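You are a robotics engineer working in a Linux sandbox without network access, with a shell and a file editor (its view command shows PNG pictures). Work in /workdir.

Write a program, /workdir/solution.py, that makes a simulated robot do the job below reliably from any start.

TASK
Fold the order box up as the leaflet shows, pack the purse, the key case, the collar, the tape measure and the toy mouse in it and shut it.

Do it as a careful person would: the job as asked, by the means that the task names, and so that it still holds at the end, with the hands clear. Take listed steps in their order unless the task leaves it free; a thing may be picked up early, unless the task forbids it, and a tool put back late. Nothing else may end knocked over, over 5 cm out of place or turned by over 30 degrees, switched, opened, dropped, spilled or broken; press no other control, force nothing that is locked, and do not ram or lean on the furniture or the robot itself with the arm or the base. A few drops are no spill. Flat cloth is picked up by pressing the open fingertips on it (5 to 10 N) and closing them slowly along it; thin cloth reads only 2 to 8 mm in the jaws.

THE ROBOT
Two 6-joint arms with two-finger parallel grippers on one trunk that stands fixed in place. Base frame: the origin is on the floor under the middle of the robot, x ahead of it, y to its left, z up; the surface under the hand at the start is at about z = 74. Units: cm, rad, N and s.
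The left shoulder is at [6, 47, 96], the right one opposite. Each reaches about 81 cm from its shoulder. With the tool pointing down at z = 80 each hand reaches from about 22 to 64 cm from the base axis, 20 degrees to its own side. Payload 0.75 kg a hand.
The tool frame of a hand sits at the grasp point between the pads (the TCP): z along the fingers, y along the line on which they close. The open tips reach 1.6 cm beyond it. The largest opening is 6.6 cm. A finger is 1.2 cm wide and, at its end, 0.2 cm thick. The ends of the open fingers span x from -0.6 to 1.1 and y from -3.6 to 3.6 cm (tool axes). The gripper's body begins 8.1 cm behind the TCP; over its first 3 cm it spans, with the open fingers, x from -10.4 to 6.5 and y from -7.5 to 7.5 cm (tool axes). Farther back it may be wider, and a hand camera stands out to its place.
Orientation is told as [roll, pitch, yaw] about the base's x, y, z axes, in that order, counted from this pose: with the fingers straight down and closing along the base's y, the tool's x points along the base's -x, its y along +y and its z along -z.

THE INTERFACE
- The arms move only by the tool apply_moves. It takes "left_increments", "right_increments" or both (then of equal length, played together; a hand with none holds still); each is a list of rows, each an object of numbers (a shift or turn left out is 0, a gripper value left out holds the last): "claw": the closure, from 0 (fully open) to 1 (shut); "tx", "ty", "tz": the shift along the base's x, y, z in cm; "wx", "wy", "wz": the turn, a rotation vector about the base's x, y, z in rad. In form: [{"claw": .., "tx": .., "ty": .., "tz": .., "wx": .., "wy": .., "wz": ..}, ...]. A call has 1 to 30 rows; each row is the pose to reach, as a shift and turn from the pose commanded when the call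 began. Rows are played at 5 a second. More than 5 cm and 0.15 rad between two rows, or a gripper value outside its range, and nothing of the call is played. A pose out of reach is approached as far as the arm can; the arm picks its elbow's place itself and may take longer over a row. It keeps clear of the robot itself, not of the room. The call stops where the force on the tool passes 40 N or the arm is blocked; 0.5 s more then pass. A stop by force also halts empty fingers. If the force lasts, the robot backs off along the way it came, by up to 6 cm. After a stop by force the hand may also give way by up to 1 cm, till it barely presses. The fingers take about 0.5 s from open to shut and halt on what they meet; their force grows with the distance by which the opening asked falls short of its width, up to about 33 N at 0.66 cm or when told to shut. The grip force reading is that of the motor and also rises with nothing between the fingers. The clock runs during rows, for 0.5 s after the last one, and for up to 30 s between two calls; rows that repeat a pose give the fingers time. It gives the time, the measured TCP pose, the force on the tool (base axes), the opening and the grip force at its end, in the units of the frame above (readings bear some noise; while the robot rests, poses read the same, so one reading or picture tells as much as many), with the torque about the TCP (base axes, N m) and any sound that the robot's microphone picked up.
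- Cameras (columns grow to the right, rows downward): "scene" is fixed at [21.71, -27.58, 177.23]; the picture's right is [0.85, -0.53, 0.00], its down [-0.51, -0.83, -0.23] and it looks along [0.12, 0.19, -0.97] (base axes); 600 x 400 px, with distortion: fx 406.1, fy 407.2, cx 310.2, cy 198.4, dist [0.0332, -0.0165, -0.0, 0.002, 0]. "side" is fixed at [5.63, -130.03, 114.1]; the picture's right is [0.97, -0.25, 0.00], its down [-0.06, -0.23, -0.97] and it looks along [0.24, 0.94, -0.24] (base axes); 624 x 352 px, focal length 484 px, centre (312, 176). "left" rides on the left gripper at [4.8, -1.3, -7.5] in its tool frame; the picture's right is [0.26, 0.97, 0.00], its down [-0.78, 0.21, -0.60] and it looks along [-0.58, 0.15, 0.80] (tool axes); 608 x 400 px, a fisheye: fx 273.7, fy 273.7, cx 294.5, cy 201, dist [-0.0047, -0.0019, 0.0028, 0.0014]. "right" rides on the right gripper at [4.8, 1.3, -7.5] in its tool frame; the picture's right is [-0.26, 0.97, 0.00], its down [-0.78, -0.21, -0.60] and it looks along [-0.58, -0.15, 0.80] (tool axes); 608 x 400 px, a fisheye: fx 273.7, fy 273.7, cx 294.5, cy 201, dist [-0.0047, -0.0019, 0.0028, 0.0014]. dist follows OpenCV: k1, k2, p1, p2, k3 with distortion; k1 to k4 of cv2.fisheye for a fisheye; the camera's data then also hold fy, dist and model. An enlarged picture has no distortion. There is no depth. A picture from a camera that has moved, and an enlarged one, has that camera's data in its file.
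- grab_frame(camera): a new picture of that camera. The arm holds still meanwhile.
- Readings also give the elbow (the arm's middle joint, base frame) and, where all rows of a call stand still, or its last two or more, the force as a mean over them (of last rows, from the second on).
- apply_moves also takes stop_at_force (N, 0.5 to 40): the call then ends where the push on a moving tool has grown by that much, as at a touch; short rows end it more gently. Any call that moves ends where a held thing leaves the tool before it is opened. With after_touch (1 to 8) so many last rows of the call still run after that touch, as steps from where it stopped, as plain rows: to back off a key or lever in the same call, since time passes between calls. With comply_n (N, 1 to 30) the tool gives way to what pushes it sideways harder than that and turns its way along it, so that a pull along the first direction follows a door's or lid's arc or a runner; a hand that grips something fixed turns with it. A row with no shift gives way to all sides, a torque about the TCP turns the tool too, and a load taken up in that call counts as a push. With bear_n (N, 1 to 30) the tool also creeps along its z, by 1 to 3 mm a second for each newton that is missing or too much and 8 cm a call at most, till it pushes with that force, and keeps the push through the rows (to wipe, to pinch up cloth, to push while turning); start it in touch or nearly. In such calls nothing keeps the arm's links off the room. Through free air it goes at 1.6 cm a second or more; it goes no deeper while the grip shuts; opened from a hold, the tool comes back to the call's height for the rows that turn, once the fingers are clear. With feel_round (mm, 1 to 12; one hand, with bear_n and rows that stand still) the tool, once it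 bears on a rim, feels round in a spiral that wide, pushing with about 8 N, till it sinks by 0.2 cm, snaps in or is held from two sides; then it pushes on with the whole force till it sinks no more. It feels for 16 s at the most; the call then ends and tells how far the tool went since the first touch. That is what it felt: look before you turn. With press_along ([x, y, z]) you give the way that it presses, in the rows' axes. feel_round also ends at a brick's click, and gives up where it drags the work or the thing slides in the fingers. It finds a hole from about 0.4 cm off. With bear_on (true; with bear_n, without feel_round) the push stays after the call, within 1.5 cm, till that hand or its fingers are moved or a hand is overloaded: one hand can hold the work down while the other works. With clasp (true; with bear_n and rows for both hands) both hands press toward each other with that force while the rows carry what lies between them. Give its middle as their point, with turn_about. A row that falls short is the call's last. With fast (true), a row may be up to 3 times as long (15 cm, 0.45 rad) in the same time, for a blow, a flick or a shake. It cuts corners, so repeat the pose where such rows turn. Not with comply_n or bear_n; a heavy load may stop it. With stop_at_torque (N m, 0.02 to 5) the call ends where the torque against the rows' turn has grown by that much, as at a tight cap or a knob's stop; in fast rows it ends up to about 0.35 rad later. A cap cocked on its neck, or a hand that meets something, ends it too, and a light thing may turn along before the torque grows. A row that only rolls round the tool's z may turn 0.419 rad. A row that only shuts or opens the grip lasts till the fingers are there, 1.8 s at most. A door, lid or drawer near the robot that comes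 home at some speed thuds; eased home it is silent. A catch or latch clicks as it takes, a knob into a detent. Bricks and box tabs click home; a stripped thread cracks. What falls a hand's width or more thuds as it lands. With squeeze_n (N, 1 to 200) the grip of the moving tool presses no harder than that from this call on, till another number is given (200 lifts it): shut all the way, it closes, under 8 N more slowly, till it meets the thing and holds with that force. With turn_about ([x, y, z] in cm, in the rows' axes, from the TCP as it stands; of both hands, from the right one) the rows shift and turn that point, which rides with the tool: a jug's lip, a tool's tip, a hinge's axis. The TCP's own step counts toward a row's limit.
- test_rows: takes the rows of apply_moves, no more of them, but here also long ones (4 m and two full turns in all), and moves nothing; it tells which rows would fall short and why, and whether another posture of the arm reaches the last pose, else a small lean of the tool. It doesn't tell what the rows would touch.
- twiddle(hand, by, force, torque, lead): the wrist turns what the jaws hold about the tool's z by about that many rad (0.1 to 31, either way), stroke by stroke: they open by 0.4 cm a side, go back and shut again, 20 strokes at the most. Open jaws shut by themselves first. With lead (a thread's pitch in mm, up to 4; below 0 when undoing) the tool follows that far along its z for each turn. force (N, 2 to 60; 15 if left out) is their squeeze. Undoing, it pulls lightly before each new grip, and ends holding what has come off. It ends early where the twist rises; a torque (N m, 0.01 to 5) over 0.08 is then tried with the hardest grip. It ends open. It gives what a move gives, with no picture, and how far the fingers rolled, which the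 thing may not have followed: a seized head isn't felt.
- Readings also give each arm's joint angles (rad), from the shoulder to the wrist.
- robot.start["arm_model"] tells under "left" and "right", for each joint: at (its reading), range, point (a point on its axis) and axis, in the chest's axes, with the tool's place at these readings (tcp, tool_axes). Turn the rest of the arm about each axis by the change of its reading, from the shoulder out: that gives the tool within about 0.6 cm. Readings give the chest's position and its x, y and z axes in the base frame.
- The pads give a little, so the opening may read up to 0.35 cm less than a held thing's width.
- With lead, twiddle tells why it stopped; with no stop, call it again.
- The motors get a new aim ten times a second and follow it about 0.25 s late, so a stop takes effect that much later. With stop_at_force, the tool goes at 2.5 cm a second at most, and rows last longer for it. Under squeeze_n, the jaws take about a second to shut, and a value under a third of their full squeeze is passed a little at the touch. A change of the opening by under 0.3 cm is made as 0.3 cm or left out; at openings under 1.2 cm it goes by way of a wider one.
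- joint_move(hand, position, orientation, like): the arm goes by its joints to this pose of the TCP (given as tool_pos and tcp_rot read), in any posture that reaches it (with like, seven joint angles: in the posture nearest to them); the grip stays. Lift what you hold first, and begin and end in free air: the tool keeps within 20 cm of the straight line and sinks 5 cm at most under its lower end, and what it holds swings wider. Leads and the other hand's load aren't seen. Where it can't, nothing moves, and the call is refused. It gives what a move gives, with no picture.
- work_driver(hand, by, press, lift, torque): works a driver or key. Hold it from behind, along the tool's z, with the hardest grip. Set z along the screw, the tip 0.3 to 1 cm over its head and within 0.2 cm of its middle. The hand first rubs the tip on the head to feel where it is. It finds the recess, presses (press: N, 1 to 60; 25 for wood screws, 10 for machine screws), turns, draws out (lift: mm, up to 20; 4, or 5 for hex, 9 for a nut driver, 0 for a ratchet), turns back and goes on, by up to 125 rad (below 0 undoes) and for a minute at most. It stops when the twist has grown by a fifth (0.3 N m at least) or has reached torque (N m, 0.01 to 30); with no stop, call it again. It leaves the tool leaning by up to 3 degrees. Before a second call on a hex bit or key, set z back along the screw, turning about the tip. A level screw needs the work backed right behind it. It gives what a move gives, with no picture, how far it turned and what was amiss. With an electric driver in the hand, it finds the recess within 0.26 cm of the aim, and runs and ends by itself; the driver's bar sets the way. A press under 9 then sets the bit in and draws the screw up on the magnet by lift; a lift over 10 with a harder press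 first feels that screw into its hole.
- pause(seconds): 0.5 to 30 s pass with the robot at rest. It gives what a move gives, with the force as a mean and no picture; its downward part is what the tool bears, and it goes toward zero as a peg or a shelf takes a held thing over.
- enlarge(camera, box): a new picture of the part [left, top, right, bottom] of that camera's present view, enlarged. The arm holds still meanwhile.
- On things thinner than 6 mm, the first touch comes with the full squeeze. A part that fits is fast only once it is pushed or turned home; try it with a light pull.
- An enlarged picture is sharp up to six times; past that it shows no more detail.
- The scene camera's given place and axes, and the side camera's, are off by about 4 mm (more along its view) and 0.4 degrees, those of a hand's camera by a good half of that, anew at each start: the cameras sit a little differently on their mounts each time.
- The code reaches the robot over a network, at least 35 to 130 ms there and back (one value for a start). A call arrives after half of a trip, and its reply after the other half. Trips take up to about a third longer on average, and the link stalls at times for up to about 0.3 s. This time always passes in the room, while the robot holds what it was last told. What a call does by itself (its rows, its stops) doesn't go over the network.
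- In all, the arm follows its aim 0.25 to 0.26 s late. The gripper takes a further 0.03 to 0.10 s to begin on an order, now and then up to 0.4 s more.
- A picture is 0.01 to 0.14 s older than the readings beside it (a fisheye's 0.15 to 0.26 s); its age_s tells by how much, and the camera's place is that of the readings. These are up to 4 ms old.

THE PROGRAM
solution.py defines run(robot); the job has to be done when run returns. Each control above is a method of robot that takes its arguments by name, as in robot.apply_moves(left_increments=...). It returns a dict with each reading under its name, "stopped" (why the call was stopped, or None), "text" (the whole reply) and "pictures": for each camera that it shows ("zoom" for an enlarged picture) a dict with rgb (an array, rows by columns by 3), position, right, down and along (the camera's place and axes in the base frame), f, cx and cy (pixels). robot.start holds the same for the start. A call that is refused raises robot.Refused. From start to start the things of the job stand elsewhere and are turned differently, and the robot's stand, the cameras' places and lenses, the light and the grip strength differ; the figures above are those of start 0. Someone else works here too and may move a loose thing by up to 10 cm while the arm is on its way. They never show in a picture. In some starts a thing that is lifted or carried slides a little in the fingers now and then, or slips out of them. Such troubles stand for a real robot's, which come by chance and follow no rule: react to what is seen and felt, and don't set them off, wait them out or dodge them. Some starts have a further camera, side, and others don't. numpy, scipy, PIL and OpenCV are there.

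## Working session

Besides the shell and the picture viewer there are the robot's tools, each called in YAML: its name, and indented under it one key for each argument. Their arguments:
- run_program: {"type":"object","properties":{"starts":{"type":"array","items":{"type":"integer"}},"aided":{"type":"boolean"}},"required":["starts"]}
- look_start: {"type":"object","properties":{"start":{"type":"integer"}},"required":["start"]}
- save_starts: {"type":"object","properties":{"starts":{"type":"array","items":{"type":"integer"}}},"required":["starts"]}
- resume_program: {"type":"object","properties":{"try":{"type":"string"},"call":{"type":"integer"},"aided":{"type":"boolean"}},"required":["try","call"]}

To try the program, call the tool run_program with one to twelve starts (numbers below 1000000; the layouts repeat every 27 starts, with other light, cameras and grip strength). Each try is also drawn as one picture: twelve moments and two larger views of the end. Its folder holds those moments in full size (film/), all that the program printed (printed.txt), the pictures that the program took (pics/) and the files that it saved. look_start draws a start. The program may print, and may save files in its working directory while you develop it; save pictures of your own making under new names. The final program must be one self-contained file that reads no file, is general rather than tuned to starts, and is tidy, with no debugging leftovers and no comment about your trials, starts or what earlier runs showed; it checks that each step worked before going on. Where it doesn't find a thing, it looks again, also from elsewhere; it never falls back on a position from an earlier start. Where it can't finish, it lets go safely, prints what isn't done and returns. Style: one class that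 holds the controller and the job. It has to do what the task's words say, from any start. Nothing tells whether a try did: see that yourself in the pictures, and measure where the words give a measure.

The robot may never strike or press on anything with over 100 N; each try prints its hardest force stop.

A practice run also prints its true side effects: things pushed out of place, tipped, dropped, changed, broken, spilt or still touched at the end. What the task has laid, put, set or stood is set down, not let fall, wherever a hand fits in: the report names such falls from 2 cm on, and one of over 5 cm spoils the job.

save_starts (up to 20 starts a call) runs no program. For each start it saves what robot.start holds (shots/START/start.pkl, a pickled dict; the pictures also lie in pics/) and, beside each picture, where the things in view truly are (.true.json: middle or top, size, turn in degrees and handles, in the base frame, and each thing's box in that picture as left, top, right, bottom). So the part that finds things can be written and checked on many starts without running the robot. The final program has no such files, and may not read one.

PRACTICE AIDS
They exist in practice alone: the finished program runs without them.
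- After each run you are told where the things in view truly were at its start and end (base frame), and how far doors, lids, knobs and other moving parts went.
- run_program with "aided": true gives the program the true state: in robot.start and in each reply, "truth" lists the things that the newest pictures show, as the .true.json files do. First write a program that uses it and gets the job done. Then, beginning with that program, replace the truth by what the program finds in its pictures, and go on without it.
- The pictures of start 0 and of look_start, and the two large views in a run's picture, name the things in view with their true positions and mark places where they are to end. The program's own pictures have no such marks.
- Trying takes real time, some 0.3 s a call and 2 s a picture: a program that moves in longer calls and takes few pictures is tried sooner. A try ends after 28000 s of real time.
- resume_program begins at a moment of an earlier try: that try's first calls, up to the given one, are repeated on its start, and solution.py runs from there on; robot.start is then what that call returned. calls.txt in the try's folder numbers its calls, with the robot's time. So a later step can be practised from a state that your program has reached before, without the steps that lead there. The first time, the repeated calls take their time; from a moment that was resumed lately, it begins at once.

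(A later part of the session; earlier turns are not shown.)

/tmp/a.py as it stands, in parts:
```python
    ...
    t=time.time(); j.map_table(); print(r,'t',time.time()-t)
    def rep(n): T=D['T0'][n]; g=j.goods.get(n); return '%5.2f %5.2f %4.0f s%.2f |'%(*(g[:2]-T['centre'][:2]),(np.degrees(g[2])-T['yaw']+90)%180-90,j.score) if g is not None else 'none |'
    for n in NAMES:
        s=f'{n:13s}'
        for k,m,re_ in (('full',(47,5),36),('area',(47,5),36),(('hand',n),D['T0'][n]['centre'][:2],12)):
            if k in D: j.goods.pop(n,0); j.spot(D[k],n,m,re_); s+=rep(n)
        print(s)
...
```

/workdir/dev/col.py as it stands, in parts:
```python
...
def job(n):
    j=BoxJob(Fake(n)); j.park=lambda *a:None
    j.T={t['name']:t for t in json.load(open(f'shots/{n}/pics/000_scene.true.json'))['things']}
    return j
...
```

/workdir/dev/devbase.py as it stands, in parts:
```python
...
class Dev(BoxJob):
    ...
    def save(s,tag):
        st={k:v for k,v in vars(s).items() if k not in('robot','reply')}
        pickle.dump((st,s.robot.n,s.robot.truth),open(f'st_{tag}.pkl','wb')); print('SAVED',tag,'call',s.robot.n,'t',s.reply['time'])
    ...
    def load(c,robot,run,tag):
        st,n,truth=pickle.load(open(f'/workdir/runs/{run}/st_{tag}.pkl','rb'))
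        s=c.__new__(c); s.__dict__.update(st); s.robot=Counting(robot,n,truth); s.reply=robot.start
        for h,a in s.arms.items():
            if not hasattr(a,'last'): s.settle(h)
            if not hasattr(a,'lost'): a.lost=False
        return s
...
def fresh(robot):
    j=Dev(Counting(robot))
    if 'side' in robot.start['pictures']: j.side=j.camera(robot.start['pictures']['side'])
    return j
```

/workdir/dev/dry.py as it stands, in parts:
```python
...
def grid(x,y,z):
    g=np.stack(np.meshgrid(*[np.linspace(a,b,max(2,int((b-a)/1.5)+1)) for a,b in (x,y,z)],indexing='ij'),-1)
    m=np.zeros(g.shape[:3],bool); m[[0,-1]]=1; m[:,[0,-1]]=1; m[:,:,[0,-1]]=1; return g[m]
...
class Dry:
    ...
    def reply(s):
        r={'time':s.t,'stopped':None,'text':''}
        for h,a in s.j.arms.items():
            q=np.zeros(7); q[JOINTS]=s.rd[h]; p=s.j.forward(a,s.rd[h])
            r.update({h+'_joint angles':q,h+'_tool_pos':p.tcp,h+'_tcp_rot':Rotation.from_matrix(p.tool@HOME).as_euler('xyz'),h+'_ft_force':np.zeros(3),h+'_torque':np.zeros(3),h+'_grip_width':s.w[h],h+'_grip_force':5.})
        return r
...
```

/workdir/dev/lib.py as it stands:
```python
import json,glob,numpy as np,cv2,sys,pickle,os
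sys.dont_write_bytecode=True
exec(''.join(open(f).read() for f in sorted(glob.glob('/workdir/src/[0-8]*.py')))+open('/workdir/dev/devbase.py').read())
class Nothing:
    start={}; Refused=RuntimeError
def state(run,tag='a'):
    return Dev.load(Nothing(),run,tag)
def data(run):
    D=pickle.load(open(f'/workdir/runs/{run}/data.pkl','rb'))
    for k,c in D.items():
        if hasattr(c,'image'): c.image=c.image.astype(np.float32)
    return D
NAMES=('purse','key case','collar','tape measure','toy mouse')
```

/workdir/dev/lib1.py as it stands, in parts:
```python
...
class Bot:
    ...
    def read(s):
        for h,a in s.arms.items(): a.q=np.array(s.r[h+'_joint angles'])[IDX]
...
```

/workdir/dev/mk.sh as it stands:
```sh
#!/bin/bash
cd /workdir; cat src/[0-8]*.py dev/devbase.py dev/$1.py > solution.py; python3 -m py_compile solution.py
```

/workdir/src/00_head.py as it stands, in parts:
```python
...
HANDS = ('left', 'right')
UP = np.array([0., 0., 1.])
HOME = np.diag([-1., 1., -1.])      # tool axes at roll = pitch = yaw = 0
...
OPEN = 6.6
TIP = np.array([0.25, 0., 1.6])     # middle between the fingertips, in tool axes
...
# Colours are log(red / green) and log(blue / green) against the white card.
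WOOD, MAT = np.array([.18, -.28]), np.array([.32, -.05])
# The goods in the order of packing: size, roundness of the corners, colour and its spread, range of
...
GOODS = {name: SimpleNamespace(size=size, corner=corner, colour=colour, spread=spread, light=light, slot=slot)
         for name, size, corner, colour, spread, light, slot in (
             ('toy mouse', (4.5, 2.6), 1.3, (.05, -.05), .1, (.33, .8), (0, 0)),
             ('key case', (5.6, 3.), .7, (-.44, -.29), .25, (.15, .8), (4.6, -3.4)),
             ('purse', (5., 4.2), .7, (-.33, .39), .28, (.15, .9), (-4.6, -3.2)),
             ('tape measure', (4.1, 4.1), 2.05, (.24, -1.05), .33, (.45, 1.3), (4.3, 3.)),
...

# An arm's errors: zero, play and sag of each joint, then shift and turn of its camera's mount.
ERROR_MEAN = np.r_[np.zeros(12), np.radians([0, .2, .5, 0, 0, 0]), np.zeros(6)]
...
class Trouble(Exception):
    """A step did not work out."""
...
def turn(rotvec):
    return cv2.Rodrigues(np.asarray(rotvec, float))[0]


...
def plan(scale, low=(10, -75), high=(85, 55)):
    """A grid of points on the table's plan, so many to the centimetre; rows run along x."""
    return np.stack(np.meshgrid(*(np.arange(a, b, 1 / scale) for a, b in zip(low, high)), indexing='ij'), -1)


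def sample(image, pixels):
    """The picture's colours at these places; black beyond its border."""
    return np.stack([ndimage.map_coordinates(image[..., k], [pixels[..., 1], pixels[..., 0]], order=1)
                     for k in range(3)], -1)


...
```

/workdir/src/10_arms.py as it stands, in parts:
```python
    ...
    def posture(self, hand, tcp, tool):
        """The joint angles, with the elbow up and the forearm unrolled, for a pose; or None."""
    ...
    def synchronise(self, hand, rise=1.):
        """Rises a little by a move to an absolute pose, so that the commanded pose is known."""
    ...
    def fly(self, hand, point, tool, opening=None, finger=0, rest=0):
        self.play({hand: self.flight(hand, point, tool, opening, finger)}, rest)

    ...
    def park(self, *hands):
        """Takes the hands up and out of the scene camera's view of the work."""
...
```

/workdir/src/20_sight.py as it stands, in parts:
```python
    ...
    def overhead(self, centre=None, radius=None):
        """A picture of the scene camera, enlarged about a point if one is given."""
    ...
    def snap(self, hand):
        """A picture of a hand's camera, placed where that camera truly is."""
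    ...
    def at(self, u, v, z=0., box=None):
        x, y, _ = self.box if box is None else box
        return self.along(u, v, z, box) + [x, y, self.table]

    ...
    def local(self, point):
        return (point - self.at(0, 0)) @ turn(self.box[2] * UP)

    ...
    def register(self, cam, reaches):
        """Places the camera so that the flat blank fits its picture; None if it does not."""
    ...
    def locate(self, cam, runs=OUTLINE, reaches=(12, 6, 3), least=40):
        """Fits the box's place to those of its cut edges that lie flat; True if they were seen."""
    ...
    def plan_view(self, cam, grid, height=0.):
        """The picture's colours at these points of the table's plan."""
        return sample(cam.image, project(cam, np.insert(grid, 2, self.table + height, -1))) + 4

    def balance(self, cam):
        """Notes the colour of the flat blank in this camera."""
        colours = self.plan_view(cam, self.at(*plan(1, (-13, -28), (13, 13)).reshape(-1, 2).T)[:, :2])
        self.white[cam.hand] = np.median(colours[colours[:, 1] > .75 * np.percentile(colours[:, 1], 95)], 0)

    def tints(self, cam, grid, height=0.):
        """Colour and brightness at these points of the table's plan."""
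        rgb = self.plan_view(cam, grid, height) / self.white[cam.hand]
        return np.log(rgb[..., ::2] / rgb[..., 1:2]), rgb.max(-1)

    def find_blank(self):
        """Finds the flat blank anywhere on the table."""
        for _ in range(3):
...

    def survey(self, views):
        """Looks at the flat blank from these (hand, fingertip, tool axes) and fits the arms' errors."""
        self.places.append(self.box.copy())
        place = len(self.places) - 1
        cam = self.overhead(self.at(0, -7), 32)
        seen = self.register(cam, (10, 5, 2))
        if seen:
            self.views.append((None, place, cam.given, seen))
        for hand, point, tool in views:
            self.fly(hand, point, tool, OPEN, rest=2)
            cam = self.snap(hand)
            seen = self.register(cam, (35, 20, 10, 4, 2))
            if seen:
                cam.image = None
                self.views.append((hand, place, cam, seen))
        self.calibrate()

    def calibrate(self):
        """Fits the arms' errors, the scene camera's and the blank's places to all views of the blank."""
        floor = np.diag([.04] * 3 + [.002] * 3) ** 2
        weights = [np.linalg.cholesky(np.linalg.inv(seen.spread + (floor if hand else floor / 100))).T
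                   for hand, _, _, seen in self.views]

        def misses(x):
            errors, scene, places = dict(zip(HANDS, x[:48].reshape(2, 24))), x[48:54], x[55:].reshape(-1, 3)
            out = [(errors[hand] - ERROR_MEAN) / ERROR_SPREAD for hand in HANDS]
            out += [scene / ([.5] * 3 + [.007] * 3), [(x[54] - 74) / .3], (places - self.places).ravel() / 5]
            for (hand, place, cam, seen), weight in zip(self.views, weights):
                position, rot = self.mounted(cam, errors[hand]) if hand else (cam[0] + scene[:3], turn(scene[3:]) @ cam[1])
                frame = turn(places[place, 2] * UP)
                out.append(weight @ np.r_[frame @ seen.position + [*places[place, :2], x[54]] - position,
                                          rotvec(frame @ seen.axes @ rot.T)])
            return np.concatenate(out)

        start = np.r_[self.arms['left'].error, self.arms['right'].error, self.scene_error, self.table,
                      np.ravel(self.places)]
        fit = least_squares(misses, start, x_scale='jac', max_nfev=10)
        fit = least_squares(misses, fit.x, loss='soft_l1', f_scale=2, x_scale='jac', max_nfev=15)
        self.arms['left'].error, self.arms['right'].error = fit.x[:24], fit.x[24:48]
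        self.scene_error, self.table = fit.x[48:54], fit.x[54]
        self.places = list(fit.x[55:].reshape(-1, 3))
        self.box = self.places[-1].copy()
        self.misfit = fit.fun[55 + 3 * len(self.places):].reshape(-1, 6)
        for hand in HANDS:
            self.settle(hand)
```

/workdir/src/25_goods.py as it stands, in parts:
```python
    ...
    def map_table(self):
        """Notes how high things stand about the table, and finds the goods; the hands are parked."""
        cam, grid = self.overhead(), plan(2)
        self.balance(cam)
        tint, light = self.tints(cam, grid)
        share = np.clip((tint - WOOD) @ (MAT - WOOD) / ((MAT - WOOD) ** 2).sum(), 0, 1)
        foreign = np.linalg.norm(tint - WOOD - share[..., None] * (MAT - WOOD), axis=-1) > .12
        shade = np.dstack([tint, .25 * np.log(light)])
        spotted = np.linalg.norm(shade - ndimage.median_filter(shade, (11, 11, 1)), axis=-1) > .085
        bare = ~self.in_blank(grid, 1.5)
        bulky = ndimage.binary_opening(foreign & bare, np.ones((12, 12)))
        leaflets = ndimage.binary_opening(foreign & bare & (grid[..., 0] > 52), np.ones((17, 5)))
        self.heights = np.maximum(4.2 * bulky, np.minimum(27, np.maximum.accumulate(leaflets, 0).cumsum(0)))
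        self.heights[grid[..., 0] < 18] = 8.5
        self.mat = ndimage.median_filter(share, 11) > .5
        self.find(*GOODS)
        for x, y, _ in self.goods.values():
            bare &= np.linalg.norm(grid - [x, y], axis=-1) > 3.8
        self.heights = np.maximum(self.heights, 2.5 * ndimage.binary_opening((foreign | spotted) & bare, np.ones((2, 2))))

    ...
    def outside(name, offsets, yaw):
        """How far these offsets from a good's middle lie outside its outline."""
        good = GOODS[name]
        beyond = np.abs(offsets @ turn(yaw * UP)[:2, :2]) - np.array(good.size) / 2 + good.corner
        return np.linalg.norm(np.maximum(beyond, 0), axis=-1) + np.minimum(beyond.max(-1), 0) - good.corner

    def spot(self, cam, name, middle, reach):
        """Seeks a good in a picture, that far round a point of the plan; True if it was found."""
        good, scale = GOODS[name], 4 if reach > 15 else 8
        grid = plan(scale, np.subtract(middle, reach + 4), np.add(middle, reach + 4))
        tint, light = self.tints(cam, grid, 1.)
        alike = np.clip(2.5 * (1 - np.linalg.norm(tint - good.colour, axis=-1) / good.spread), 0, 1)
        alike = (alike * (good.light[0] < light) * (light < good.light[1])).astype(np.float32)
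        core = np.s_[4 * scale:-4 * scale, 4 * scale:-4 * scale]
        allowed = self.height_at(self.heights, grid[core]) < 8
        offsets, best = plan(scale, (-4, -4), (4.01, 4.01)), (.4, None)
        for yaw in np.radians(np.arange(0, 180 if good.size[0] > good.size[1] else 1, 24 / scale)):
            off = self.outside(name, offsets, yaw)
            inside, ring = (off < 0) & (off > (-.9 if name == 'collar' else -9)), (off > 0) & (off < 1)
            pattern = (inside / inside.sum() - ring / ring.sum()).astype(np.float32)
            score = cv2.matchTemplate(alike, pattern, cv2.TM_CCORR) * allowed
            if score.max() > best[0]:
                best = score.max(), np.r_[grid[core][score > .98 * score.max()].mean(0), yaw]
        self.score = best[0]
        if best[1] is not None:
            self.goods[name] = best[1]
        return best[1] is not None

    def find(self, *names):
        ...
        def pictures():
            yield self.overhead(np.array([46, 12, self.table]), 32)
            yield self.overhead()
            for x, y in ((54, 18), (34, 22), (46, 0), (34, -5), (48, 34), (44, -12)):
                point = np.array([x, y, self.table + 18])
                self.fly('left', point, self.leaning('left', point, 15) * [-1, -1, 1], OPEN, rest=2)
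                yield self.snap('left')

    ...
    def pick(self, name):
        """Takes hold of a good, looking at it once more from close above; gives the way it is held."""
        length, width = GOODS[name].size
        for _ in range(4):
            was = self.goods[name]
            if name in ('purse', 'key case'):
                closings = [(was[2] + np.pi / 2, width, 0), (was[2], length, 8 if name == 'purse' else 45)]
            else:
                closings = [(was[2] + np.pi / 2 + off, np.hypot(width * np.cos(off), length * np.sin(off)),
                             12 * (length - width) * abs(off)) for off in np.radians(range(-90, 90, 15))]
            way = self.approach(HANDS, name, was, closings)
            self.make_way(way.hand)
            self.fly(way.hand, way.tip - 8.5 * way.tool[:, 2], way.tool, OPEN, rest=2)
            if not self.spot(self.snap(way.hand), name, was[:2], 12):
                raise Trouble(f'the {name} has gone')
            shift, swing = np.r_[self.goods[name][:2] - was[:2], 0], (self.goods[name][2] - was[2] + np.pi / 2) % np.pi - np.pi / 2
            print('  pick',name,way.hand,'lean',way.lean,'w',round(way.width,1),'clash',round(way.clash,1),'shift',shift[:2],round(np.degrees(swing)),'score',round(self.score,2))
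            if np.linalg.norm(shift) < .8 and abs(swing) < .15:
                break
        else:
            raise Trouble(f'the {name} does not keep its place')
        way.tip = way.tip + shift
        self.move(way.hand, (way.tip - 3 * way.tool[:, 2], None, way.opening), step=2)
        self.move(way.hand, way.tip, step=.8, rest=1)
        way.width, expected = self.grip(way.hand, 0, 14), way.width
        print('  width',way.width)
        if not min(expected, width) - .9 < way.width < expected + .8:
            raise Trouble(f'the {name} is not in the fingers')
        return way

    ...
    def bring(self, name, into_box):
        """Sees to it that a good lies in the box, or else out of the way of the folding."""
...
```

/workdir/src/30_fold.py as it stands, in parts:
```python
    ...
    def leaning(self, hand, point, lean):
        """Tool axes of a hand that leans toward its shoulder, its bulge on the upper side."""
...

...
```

View /workdir/dev/v.png

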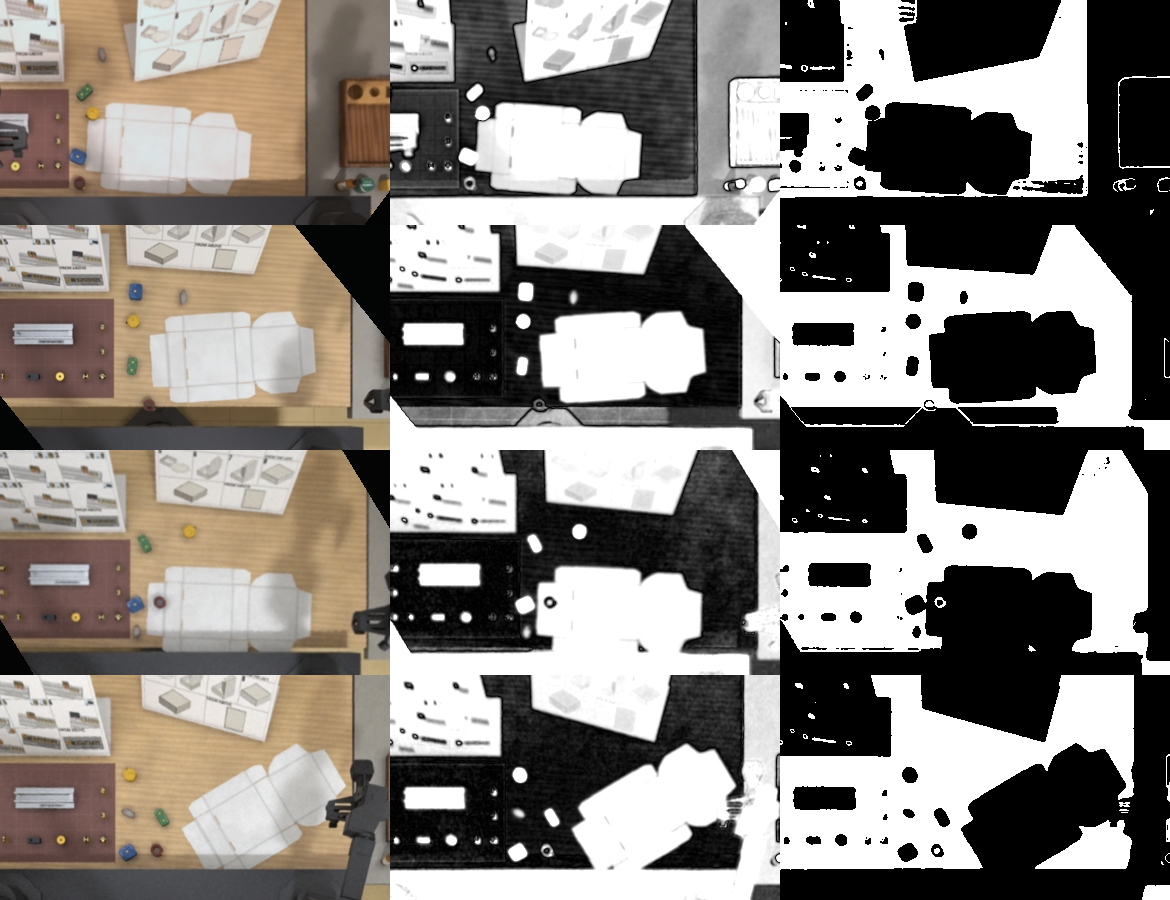

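```bash
cd /workdir && python3 - <<'E'
s=open('src/00_head.py').read()
a=s.index("             ('toy mouse'"); b=s.index("# An arm's errors")
s=s[:a]+"""             ('toy mouse', (4.5, 2.6), 1.3, (.06, -.05), .13, (.3, .85), (0, 0)),
             ('key case', (5.6, 3.), .7, (-.44, -.29), .36, (.15, .9), (4.6, -3.4)),
             ('purse', (5., 4.2), .7, (-.33, .39), .4, (.15, .9), (-4.6, -3.2)),
             ('tape measure', (4.1, 4.1), 2.05, (.24, -1.05), .45, (.45, 1.3), (4.3, 3.)),
             ('collar', (4., 4.), 2., (.58, -.05), .26, (.1, .6), (-4.3, 3.)))}

"""+s[b:]
s=s.replace('''def sample(image''','''def contrast(tint, light, size):
    """How much each point differs from what lies so many points round it."""
    shade = np.clip(128 + 100 * np.dstack([tint, .3 * np.log(light)]), 0, 255).astype(np.uint8)
    return np.linalg.norm(shade.astype(float) - cv2.medianBlur(shade, size), axis=-1) / 100


def sample(image''')
open('src/00_head.py','w').write(s)
s=open('src/25_goods.py').read()
s=s.replace('''        shade = np.dstack([tint, .25 * np.log(light)])
        spotted = np.linalg.norm(shade - ndimage.median_filter(shade, (11, 11, 1)), axis=-1) > .085
''','''        spotted = contrast(tint, light, 11) > .09
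''')
a=s.index("        alike = np.clip(2.5"); b=s.index("        self.score =")
s=s[:a]+'''        alike = (np.clip(3.5 * (1 - np.linalg.norm(tint - good.colour, axis=-1) / good.spread), 0, 1)
                 * np.clip(contrast(tint, light, 9 * scale + 1) / .03 - 1, 0, 1)
                 * (good.light[0] < light) * (light < good.light[1])).astype(np.float32)
        u, v, _ = np.moveaxis(self.local(np.insert(grid, 2, 0, -1)), -1, 0)
        paper = (np.linalg.norm(tint, axis=-1) < .15) & (light > .35) & ((np.abs(u) > 15.5) | (np.abs(v + 7.5) > 28))
        wrong = np.maximum(alike, 2 * paper * (name == 'toy mouse')).astype(np.float32)
        core = np.s_[4 * scale:-4 * scale, 4 * scale:-4 * scale]
        offsets, best = plan(scale, (-4, -4), (4.01, 4.01)), (.55, None)
        for yaw in np.radians(np.arange(0, 180 if good.size[0] > good.size[1] else 1, 24 / scale)):
            off = self.outside(name, offsets, yaw)
            inside, ring = (off < 0) & (off > (-.9 if name == 'collar' else -9)), (off > 0) & (off < 1)
            score = (cv2.matchTemplate(alike, (inside / inside.sum()).astype(np.float32), cv2.TM_CCORR)
                     - cv2.matchTemplate(wrong, (ring / ring.sum()).astype(np.float32), cv2.TM_CCORR))
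            self.last=np.maximum(score,self.last) if yaw else score; self.lastgrid=grid[core]
            if score.max() > best[0]:
                best = score.max(), np.r_[grid[core].reshape(-1, 2)[score.argmax()], yaw]
'''+s[b:]
s=s.replace('''            yield self.overhead(np.array([46, 12, self.table]), 32)
            yield self.overhead()
            for x, y in ((54, 18), (34, 22), (46, 0), (34, -5), (48, 34), (44, -12)):
                point = np.array([x, y, self.table + 18])
                self.fly('left', point, self.leaning('left', point, 15) * [-1, -1, 1], OPEN, rest=2)
''','''            for x, y, radius in ((34, 12, 20), (58, 12, 20), (46, -10, 22), (46, 32, 22), (46, 0, 45)):
                yield self.overhead(np.array([x, y, self.table]), radius)
            for x, y in ((58, 18), (44, 8), (36, 22), (48, 34), (48, -2), (34, -5)):
                point = np.array([x, y, self.table + 15])
                self.fly('left', point, self.leaning('left', point, 25), OPEN, rest=2)
''')
open('src/25_goods.py','w').write(s)
s=open('/tmp/a.py').read()
s=s.replace("j.score) if g is not None else 'none |'","j.score) if g is not None else 'none |'\n    def second(n): m=np.linalg.norm(j.lastgrid-D['T0'][n]['centre'][:2],axis=-1)>4; return ' %.2f/%.2f ||'%(j.last[~m].max(),j.last[m].max())").replace("s+=rep(n)","s+=rep(n)+second(n)")
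open('/tmp/a.py','w').write(s)
E
python3 /tmp/a.py
```

```text
071_start16 t 0.4521174430847168
purse         0.25  0.25    0 s0.87 | 0.87/0.04 || 0.25  0.25    0 s0.93 | 0.93/0.04 || 0.38  0.12    0 s0.88 | 0.88/0.03 ||
key case      0.30  0.20   -1 s0.63 | 0.63/0.06 || 0.30  0.20   -1 s0.79 | 0.79/0.10 || 0.25  0.25   -1 s0.84 | 0.84/0.09 ||
collar        0.25  0.25  -40 s0.84 | 0.84/0.27 || 0.25  0.25  -40 s0.88 | 0.88/0.28 || 0.25  0.12  -40 s0.88 | 0.88/0.09 ||
tape measure  0.40  0.10   73 s0.93 | 0.93/0.00 || 0.40  0.10   73 s0.89 | 0.89/0.01 || 0.38  0.00   73 s0.93 | 0.93/0.11 ||
toy mouse    none | 0.35/0.51 || 0.10  0.25   -3 s0.58 | 0.58/0.47 || 0.00  0.25   -3 s0.75 | 0.75/0.25 ||
071_start19 t 0.4439218044281006
purse         0.55  0.30    4 s0.90 | 0.90/0.10 || 0.30  0.30    4 s0.91 | 0.91/0.09 || 0.75  0.25    1 s0.71 | 0.71/0.14 ||
key case      0.45  0.35    2 s0.82 | 0.82/0.08 || 0.20  0.35    2 s0.86 | 0.86/0.08 || 0.25  0.25   -1 s0.86 | 0.86/0.10 ||
collar        0.25  0.30  -47 s0.78 | 0.78/0.02 || 0.25  0.30  -47 s0.85 | 0.85/0.05 || 0.12  0.37  -47 s0.88 | 0.88/0.00 ||
tape measure  0.35  0.05   81 s0.93 | 0.93/0.06 || 0.35  0.05   81 s0.93 | 0.93/0.12 || 0.38  0.12   81 s0.94 | 0.94/0.07 ||
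toy mouse     0.15  0.25   -7 s0.79 | 0.79/0.09 || 0.15  0.25   -7 s0.79 | 0.79/0.12 ||
071_start2 t 0.4223337173461914
purse         0.10  0.15   -3 s0.86 | 0.86/0.00 || 0.10 -0.10   -3 s0.90 | 0.90/0.00 || 0.12 -0.25    0 s0.90 | 0.90/0.04 ||
key case      0.15 -0.10    3 s0.80 | 0.80/0.09 || 0.15 -0.10    3 s0.85 | 0.85/0.10 || 0.38 -0.25   -3 s0.80 | 0.80/0.10 ||
collar       none | 0.07/0.03 ||-0.05 -0.10  -86 s0.72 | 0.72/0.03 || 0.00 -0.13  -86 s0.90 | 0.90/0.00 ||
tape measure -0.05  0.15   54 s0.92 | 0.92/0.15 ||-0.05  0.15   54 s0.91 | 0.91/0.33 ||
toy mouse     0.00  0.05   -7 s0.74 | 0.74/0.42 || 0.00  0.05   -7 s0.76 | 0.76/0.38 || 0.12  0.00    2 s0.80 | 0.80/0.34 ||
071_start8 t 0.4079875946044922
purse         0.45 -0.10   -2 s0.86 | 0.86/0.02 || 0.45 -0.10   -2 s0.89 | 0.89/0.04 || 0.62 -0.25    1 s0.90 | 0.90/0.12 ||
key case      0.60 -0.15   -1 s0.79 | 0.79/0.11 || 0.60 -0.15   -1 s0.83 | 0.83/0.12 || 0.62 -0.37   -1 s0.84 | 0.84/0.13 ||
collar        0.30  0.00  -58 s0.77 | 0.77/0.08 || 0.55  0.00  -58 s0.83 | 0.83/0.06 || 0.50 -0.25  -58 s0.88 | 0.88/0.00 ||
tape measure  0.30 -0.25  -25 s0.91 | 0.91/0.22 || 0.30 -0.25  -25 s0.87 | 0.87/0.34 || 0.50 -0.38  -25 s0.91 | 0.91/0.01 ||
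toy mouse     0.50 -0.25  -17 s0.79 | 0.79/0.33 || 0.25 -0.25   -5 s0.80 | 0.80/0.19 || 0.50 -0.38   -2 s0.85 | 0.85/0.00 ||
```

View /workdir/dev/v.png

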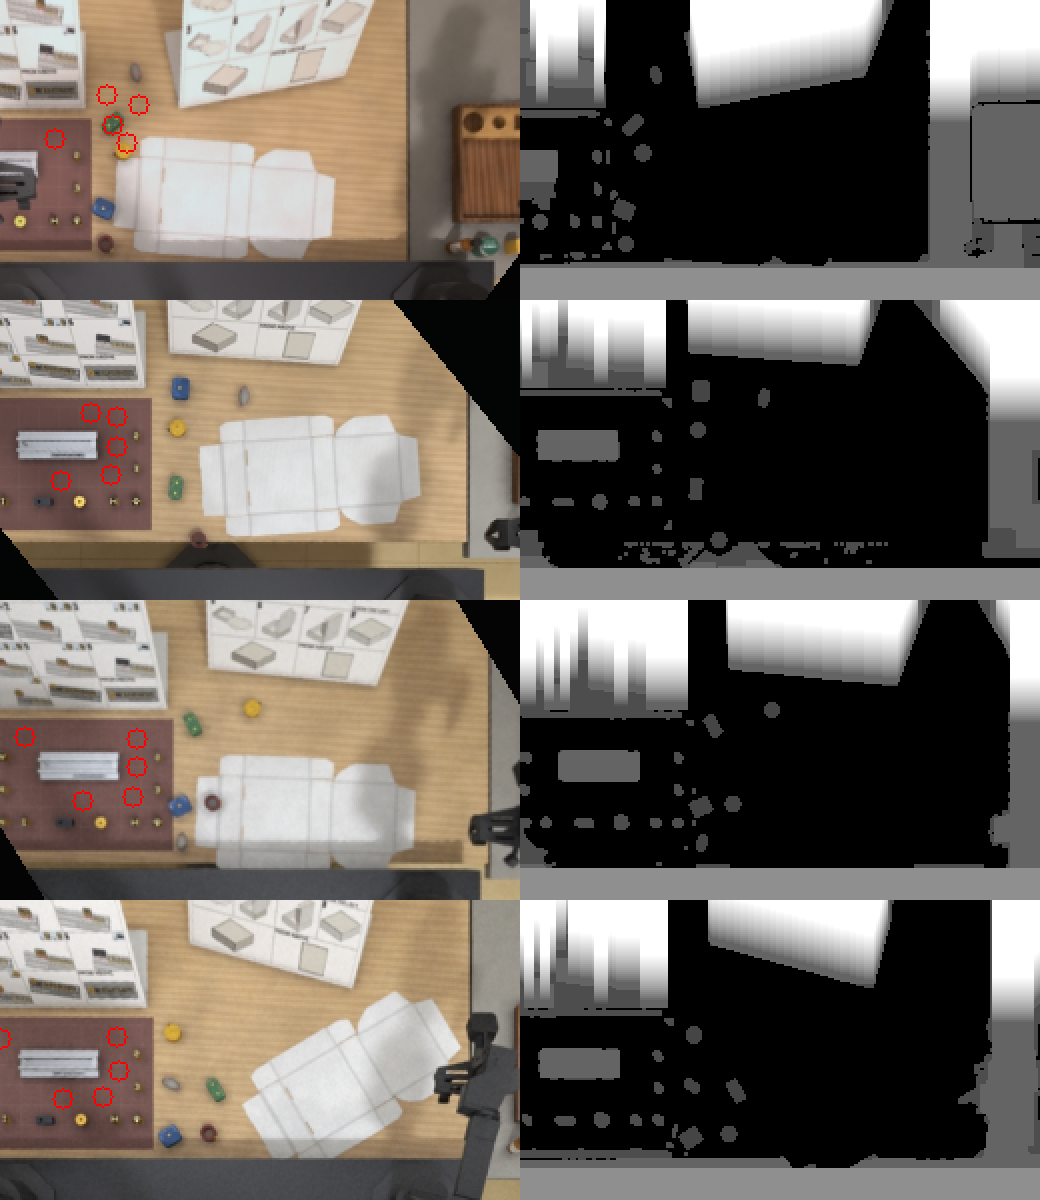

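```bash
cd /workdir && python3 - <<'E'
s=open('src/20_sight.py').read()
a=s.index("    def balance"); b=s.index("    def tints")
s=s[:a]+'''    def balance(self, cam):
        """Notes the colour of white in this camera: by the flat blank and, as that may glare, the wood round it."""
        card, wood = (self.at(*plan(1, (-13 - more, -28 - more), (13 + more, 13 + more)).reshape(-1, 2).T)[:, :2]
                      for more in (0, 12))
        colours = self.plan_view(cam, card)
        self.white[cam.hand] = np.median(colours[colours[:, 1] > .75 * np.percentile(colours[:, 1], 95)], 0)
        tint, light = self.tints(cam, wood)
        tint = tint[(np.linalg.norm(tint - WOOD, axis=1) < .15) & (light > .5)]
        if len(tint) > 50:
            self.white[cam.hand][::2] *= np.exp(np.median(tint, 0) - WOOD)

'''+s[b:]
open('src/20_sight.py','w').write(s)
s=open('src/00_head.py').read()
s=s.replace("np.array([.18, -.28]), np.array([.32, -.05])","np.array([.165, -.27]), np.array([.3, -.04])").replace("(.06, -.05), .13","(.04, -.035), .13").replace("(.58, -.05), .26","(.56, -.03), .26")
open('src/00_head.py','w').write(s)
s=open('src/25_goods.py').read()
s=s.replace("foreign & bare & (grid[..., 0] > 52), np.ones((17, 5)))","ndimage.median_filter(foreign, 7) & bare & (grid[..., 0] > 52), np.ones((17, 5)))")
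open('src/25_goods.py','w').write(s)
s=open('/tmp/a.py').read()
s=s.replace("return ' %.2f/%.2f ||'%(j.last[~m].max(),j.last[m].max())","return ' %.2f/%.2f %s||'%(j.last[~m].max(),j.last[m].max(),j.lastgrid[m][j.last[m].argmax()].round() if j.last[m].max()>.25 else '')")
open('/tmp/a.py','w').write(s)
E
python3 /tmp/a.py | grep -v "purse\|key"
```

```text
071_start16 t 0.44211411476135254
collar        0.25  0.25  -40 s0.76 | 0.76/0.09 || 0.00  0.25  -40 s0.87 | 0.87/0.11 || 0.25  0.12  -40 s0.88 | 0.88/0.18 ||
tape measure  0.40  0.10   73 s0.92 | 0.92/0.00 || 0.40  0.10   73 s0.89 | 0.89/0.01 || 0.38  0.00   73 s0.94 | 0.94/0.10 ||
toy mouse    none | 0.47/0.52 [23. 20.]|| 0.10  0.25   -3 s0.63 | 0.63/0.47 [23. 20.]|| 0.00  0.25   -3 s0.73 | 0.73/0.24 ||
071_start19 t 0.42281675338745117
collar        0.25  0.30  -47 s0.83 | 0.83/0.09 || 0.25  0.30  -47 s0.86 | 0.86/0.08 || 0.12  0.37  -47 s0.88 | 0.88/0.02 ||
tape measure  0.35  0.05   81 s0.93 | 0.93/0.06 || 0.35  0.05   81 s0.93 | 0.93/0.13 || 0.38  0.12   81 s0.94 | 0.94/0.07 ||
toy mouse     0.15  0.25   -7 s0.70 | 0.70/0.10 || 0.15  0.25   17 s0.73 | 0.73/0.08 ||
071_start2 t 0.3950345516204834
collar       none | 0.17/0.10 ||-0.05 -0.10  -86 s0.79 | 0.79/0.11 || 0.00 -0.13  -86 s0.89 | 0.89/0.01 ||
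tape measure -0.05  0.15   54 s0.92 | 0.92/0.15 ||-0.05  0.15   54 s0.91 | 0.91/0.33 [28. 29.]||
toy mouse     0.00  0.05   -7 s0.61 | 0.61/0.41 [24.  4.]|| 0.00  0.05   -7 s0.73 | 0.73/0.38 [33.  1.]|| 0.25  0.00    2 s0.79 | 0.79/0.33 [24.  5.]||
071_start8 t 0.41887640953063965
collar        0.55  0.00  -58 s0.78 | 0.78/0.13 || 0.55  0.00  -58 s0.85 | 0.85/0.13 || 0.50 -0.25  -58 s0.88 | 0.88/0.00 ||
tape measure  0.30 -0.25  -25 s0.91 | 0.91/0.22 || 0.30 -0.25  -25 s0.87 | 0.87/0.33 [29. 34.]|| 0.38 -0.38  -25 s0.91 | 0.91/0.01 ||
toy mouse     0.50 -0.50   13 s0.71 | 0.71/0.33 [ 21. -20.]|| 0.25 -0.50    1 s0.76 | 0.76/0.19 || 0.50 -0.38   -2 s0.84 | 0.84/0.00 ||
```

```bash
cd /workdir && python3 - <<'E'
s=open('src/25_goods.py').read()
s=s.replace("np.clip(contrast(tint, light, 9 * scale + 1) / .03 - 1, 0, 1)","np.clip((contrast(tint, light, 9 * scale + 1) - .06) / .04, 0, 1)")
open('src/25_goods.py','w').write(s)
s=open('src/00_head.py').read()
s=s.replace("(4.5, 2.6), 1.3, (.04, -.035), .13, (.3, .85)","(4.3, 2.5), 1.25, (.04, -.035), .14, (.25, .8)")
open('src/00_head.py','w').write(s)
E
python3 /tmp/a.py | grep -v "purse\|key\|tape"; python3 - <<'E'
s=open('/workdir/src/25_goods.py').read()
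s=s.replace("abs(swing) < .15","abs(swing) < .3")
open('/workdir/src/25_goods.py','w').write(s)
s=open('/workdir/src/20_sight.py').read()
a=s.index("    def survey"); b=s.index("    def calibrate")
s=s[:a]+'''    def viewpoints(self, hand):
        """Fingertip places and tool axes from which a hand sees the flat blank, with its joints set variously."""
        side = 1 if hand == 'left' else -1
        for u, v, z, lean, yaw in ((-8, 13, 15, 0, -70), (4, 12, 14, 20, -130), (3, 10, 14, 30, -80),
                                   (-10, 7, 14, 20, 10), (-6, 20, 12, 0, -110), (-10, 10, 14, 0, -20)):
            tool = turn([-side * np.radians(lean), 0, 0]) @ turn(side * np.radians(yaw) * UP) @ HOME
            point = np.maximum(self.at(u, side * (v + 3) - 3, z), [29, -99, 0])
            for nearer in range(0, 24, 2):
                q = self.posture(hand, point + [0, side * nearer, 0] - tool @ TIP, tool)
                if q is not None and q[2] > .6:
                    yield point + [0, side * nearer, 0], tool
                    break

    def survey(self, hand):
        """Looks at the flat blank from all round, and fits the arms' errors; the hands are parked."""
        for _ in range(3):
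            self.find_blank()
            views, place = [], len(self.places)
            for point, tool in self.viewpoints(hand):
                self.fly(hand, point, tool, OPEN, rest=2)
                cam = self.snap(hand)
                seen = self.register(cam, (35, 20, 10, 4, 2))
                if seen:
                    if hand not in self.white:
                        self.balance(cam)
                    cam.image = None
                    views.append((hand, place, cam, seen))
            self.park(hand)
            before, cam = self.box.copy(), self.overhead(self.at(0, -7), 32)
            seen = self.locate(cam) and np.abs((self.box - before) * [1, 1, 20]).max() < .3 and self.register(cam, (5, 2))
            if seen and len(views) >= 4:
                self.places.append(self.box.copy())
                self.views += [*views, (None, place, cam.given, seen)]
                return self.calibrate()
        raise Trouble(f'the {hand} hand does not get a good look at the flat box')

'''+s[b:]
open('/workdir/src/20_sight.py','w').write(s)
E
cat > dev/x6.py <<'E'
def run(robot):
    j=fresh(robot)
    for h in HANDS: j.synchronise(h)
    j.park(*HANDS)
    for h in HANDS: j.survey(h)
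    print('box',j.box,np.degrees(j.box[2]),'table',j.table,len(j.views),'misfit',np.sqrt((j.misfit**2).mean(1)))
    j.map_table(); j.save('a')
    for n in sorted(GOODS,key=lambda n:-j.goods[n][1]):
        print(n,j.goods[n],j.reply['time']); j.bring(n,False)
    j.park(*HANDS); j.overhead(np.array([46,15,74.]),32); j.save('b')
E
dev/mk.sh x6
```

```text
071_start16 t 0.46814560890197754
collar        0.25  0.25  -40 s0.76 | 0.76/0.09 || 0.00  0.25  -40 s0.87 | 0.87/0.09 || 0.25  0.12  -40 s0.88 | 0.88/0.19 ||
toy mouse     0.35  0.25  -15 s0.57 | 0.57/0.39 [24. 20.]|| 0.10  0.25    3 s0.68 | 0.68/0.35 [24. 21.]|| 0.00  0.25   -6 s0.78 | 0.78/0.20 ||
071_start19 t 0.465684175491333
collar        0.25  0.30  -47 s0.83 | 0.83/0.09 || 0.25  0.30  -47 s0.86 | 0.86/0.08 || 0.12  0.37  -47 s0.88 | 0.88/0.03 ||
toy mouse     0.15  0.25    5 s0.83 | 0.83/0.11 || 0.15  0.25    5 s0.84 | 0.84/0.11 ||
071_start2 t 0.42983198165893555
collar       none | 0.17/0.05 ||-0.05 -0.10  -86 s0.79 | 0.79/0.10 || 0.00 -0.13  -86 s0.89 | 0.89/0.01 ||
toy mouse     0.00 -0.20    5 s0.71 | 0.71/0.39 [29. 38.]|| 0.00  0.05    5 s0.80 | 0.80/0.37 [33.  1.]|| 0.12  0.00   -1 s0.86 | 0.86/0.50 [21.  2.]||
071_start8 t 0.410564661026001
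collar        0.55  0.00  -58 s0.78 | 0.78/0.06 || 0.55  0.00  -58 s0.85 | 0.85/0.08 || 0.50 -0.25  -58 s0.88 | 0.88/0.00 ||
toy mouse     0.50 -0.25  -11 s0.79 | 0.79/0.21 || 0.25 -0.50   -5 s0.81 | 0.81/0.23 || 0.50 -0.38    1 s0.85 | 0.85/0.00 ||
```

run_program:
  starts: [2]

```text
start 2: the program ran to its end; ended at 212 s after 115 calls; force stops 0; side effects: none; picture: runs/072_start2/film.png
truly, at the start (base frame, cm): order box middle [31.0, -14.0, 74.1], turned 178.0 degrees; purse middle [32.9, 9.6, 74.9], turned 117.0 degrees; order box inside top [31.0, -14.1, 74.2], turned 178.0 degrees; key case middle [53.1, 6.6, 74.9], turned -153.0 degrees; collar middle [33.8, 1.6, 75.0], turned -94.0 degrees; tape measure middle [57.3, -8.4, 74.8], turned -54.0 degrees; toy mouse middle [24.0, 9.2, 74.9], turned -5.0 degrees; brass e type middle [36.8, 15.0, 75.1], turned -90.0 degrees; brass paw type middle [28.8, 15.0, 75.1], turned -90.0 degrees; order box inner wall middle [31.6, 3.0, 74.1], turned to 0.0 degrees (shut 90.0, open 0.0); order box wall top middle [31.5, 0.1, 74.1], turned to 0.0 degrees (shut 90.0, open 0.0); brass s type middle [44.8, 15.0, 75.1], turned -90.0 degrees; brass h type middle [28.8, 20.5, 75.1], turned -90.0 degrees; order box front wall middle [31.4, -2.8, 74.1], turned to -0.0 degrees (shut 90.0, open 0.0); order box left front ear middle [43.2, -3.2, 74.1], turned to 0.0 degrees (shut 90.0, open 0.0); order box right front ear middle [19.6, -2.4, 74.1], turned to -0.0 degrees (shut 90.0, open 0.0)
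truly, at the end (base frame, cm): order box middle [31.1, -14.3, 74.1], turned 178.0 degrees; purse middle [49.7, 20.3, 74.9], turned 122.0 degrees; order box inside top [31.1, -14.4, 74.2], turned 178.0 degrees; key case middle [41.7, 20.1, 74.9], turned -150.0 degrees; collar middle [34.1, 34.1, 74.8], turned -88.0 degrees; tape measure middle [51.1, 34.4, 74.8], turned -24.0 degrees; toy mouse middle [35.4, 21.7, 74.9], turned 5.0 degrees; end stop middle [28.8, 38.2, 74.7], turned -90.0 degrees; order box lid flap middle [29.9, -46.6, 74.1], turned to 0.0 degrees (shut 90.0, open 0.0); thumb nut middle [28.8, 29.0, 74.8], turned -90.0 degrees; order box lid middle [30.3, -36.2, 74.1], turned to 0.0 degrees (shut 90.0, open 0.0); order box right lid wing middle [19.4, -36.2, 74.1], turned to 0.0 degrees (shut 90.0, open 0.0); type holder middle [42.8, 34.5, 76.0], turned -90.0 degrees; order box left lid wing middle [41.1, -37.0, 74.1], turned to 0.0 degrees (shut 90.0, open 0.0); oil bottle middle [22.3, -78.3, 77.9], turned -90.0 degrees; brass h type middle [28.8, 20.5, 75.1], turned -90.0 degrees
truly, parts that move: order box inner wall turns from 90 (shut) to 0 (open) degrees: 0 at the start, 0 to 0.1 on the way, 0 at the end; order box wall top turns from 90 (shut) to 0 (open) degrees: 0 at the start, -0.1 to 0 on the way, -0.1 at the end; order box front wall turns from 90 (shut) to 0 (open) degrees: -0 at the start, -0 to 0.1 on the way, 0 at the end; order box left front ear turns from 90 (shut) to 0 (open) degrees: 0 at the start, 0 to 0 on the way, 0 at the end; order box right front ear turns from 90 (shut) to 0 (open) degrees: -0 at the start, -0 to -0 on the way, 0 at the end; order box back wall turns from 90 (shut) to 0 (open) degrees: -0 at the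 start, -0 to -0 on the way, -0 at the end; order box lid flap turns from 90 (shut) to 0 (open) degrees: 0 at the start, 0 to 0 on the way, 0 at the end; order box lid turns from 90 (shut) to 0 (open) degrees: -0 at the start, -0 to -0 on the way, 0 at the end
box [ 30.74 -14.13  -0.04] -2.451427015444613 table 73.86092452991646 14 misfit [0.52 0.97 4.06 0.63 0.63 0.68 0.11 0.44 0.9  3.68 0.82 0.58 0.93 0.06]
SAVED a call 36 t 63.1
purse [32.75  9.5   1.99] 63.1
  pick purse left lean 0 w 5.0 clash 0.0 shift [0.25 0.12] 0 score 0.88
  width 4.96
  put purse [50. 20.] lean 0 clash 0.0 lift 3.5
  lies [0.   0.25] score 0.86
toy mouse [24.    9.25  0.  ] 86.9
  pick toy mouse left lean 0 w 2.5 clash 0.0 shift [0. 0.] 0 score 0.77
  width 2.55
  put toy mouse [35.5 21.5] lean 0 clash 0.0 lift 5.2
  lies [0.12 0.12] score 0.84
key case [53.    6.25  0.52] 108.2
  pick key case left lean -8 w 3.0 clash 0.0 shift [0.38 0.12] -3 score 0.83
  width 2.94
  put key case [42. 20.] lean -8 clash 0.0 lift 3.5
  lies [-0.12  0.  ] score 0.82
collar [33.5  1.5  0. ] 129.1
  pick collar left lean 0 w 4.0 clash 0.0 shift [0.25 0.25] 0 score 0.84
  width 4.12
  put collar [34.5 34. ] lean 0 clash 0.0 lift 3.5
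  lies [-0.12  0.12] score 0.84
tape measure [57.  -8.5  0. ] 150.2
  pick tape measure right lean -16 w 4.1 clash 0.0 shift [0.  0.5] 0 score 0.84
  width 3.95
  put tape measure [32.5  8. ] lean -16 clash 0.0 lift 3.5
  lies [ 0.12 -0.25] score 0.82
  pick tape measure left lean 0 w 4.1 clash 0.0 shift [0.12 0.  ] 0 score 0.94
  width 3.95
  put tape measure [51. 34.] lean 0 clash 0.0 lift 5.2
  lies [0.12 0.38] score 0.96
SAVED b call 115 t 211.7
```

```bash
cd /workdir && cat > /tmp/b.py <<'E'
exec(open('/workdir/dev/col.py').read().split("if __name__")[0])
seen={}
for n in range(27):
    for f in glob.glob(f'shots/{n}/pics/*.true.json'):
        for t in json.load(open(f))['things']:
            if 'foot_top_z' in t and t['centre'][1]<-50: seen.setdefault(t['name'],set()).add((t['foot_top_z'][0]))
print(seen)
for n in range(27):
    j=job(n); cam=j.scene; cam.hand=None; T=j.T
    if 'order box' not in T:
        for f in glob.glob(f'shots/{n}/pics/*.true.json'): T.update({t['name']:t for t in json.load(open(f))['things']})
    j.box=np.r_[T['order box']['centre'][:2],np.radians(T['order box']['yaw']%360-180)]
    j.overhead=lambda *a:cam; j.find=lambda *a:None; j.map_table()
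    g=plan(2); H=j.heights; foot=10+(H>8.6).argmax(0)/2-4.5; foot[~(H>8.6).any(0)]=99
    print(n,[int(foot[int((y+75)*2)]) for y in range(-40,31,5)])
E
python3 /tmp/b.py
```

```text
{}
0 [99, 99, 67, 67, 66, 66, 66, 65, 65, 65, 65, 99, 99, 56, 56]
1 [99, 99, 99, 66, 65, 65, 65, 65, 65, 64, 64, 66, 99, 99, 62]
2 [64, 62, 63, 63, 64, 64, 65, 65, 66, 99, 99, 52, 52, 56, 56]
3 [99, 99, 99, 99, 73, 67, 67, 68, 68, 68, 69, 69, 69, 99, 58]
4 [99, 69, 66, 67, 68, 69, 70, 71, 72, 73, 99, 99, 99, 99, 63]
5 [99, 99, 72, 70, 70, 70, 70, 70, 70, 70, 70, 99, 99, 62, 62]
6 [99, 74, 64, 61, 61, 62, 62, 62, 62, 63, 63, 99, 99, 99, 99]
7 [62, 61, 61, 60, 60, 59, 59, 52, 52, 75, 99, 99, 56, 56, 56]
8 [99, 69, 63, 65, 66, 67, 52, 70, 72, 73, 99, 99, 57, 52, 52]
9 [99, 99, 99, 99, 74, 72, 71, 71, 70, 69, 68, 67, 66, 99, 58]
10 [99, 99, 72, 71, 70, 69, 69, 68, 67, 66, 72, 99, 56, 56, 56]
11 [62, 58, 59, 60, 60, 60, 59, 63, 64, 99, 99, 99, 99, 57, 57]
12 [99, 99, 75, 65, 64, 64, 65, 65, 66, 67, 67, 67, 99, 99, 52]
13 [62, 62, 61, 60, 59, 59, 58, 57, 58, 99, 99, 99, 99, 57, 57]
14 [99, 99, 99, 99, 99, 99, 99, 99, 99, 99, 99, 99, 99, 99, 67]
15 [60, 58, 55, 56, 57, 58, 59, 60, 61, 62, 67, 72, 74, 75, 76]
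16 [99, 73, 64, 52, 52, 52, 60, 59, 58, 57, 58, 99, 99, 99, 99]
17 [99, 99, 99, 99, 67, 67, 66, 52, 52, 66, 65, 65, 66, 99, 61]
18 [99, 71, 70, 70, 69, 68, 67, 66, 52, 67, 99, 99, 99, 58, 57]
19 [99, 99, 69, 68, 69, 69, 69, 70, 70, 70, 71, 99, 62, 62, 62]
20 [99, 74, 69, 63, 63, 67, 66, 66, 65, 65, 71, 99, 99, 99, 57]
21 [99, 99, 64, 63, 63, 62, 61, 61, 60, 60, 64, 74, 99, 99, 61]
22 [99, 99, 72, 71, 72, 73, 74, 75, 99, 99, 99, 99, 99, 63, 62]
23 [72, 99, 99, 99, 71, 62, 62, 62, 62, 62, 62, 63, 63, 63, 99]
24 [54, 54, 54, 54, 54, 52, 52, 55, 99, 99, 99, 99, 99, 56, 56]
25 [99, 74, 74, 73, 73, 72, 72, 71, 71, 99, 99, 99, 99, 68, 68]
26 [99, 99, 59, 60, 60, 61, 61, 61, 62, 63, 65, 99, 99, 99, 58]
```

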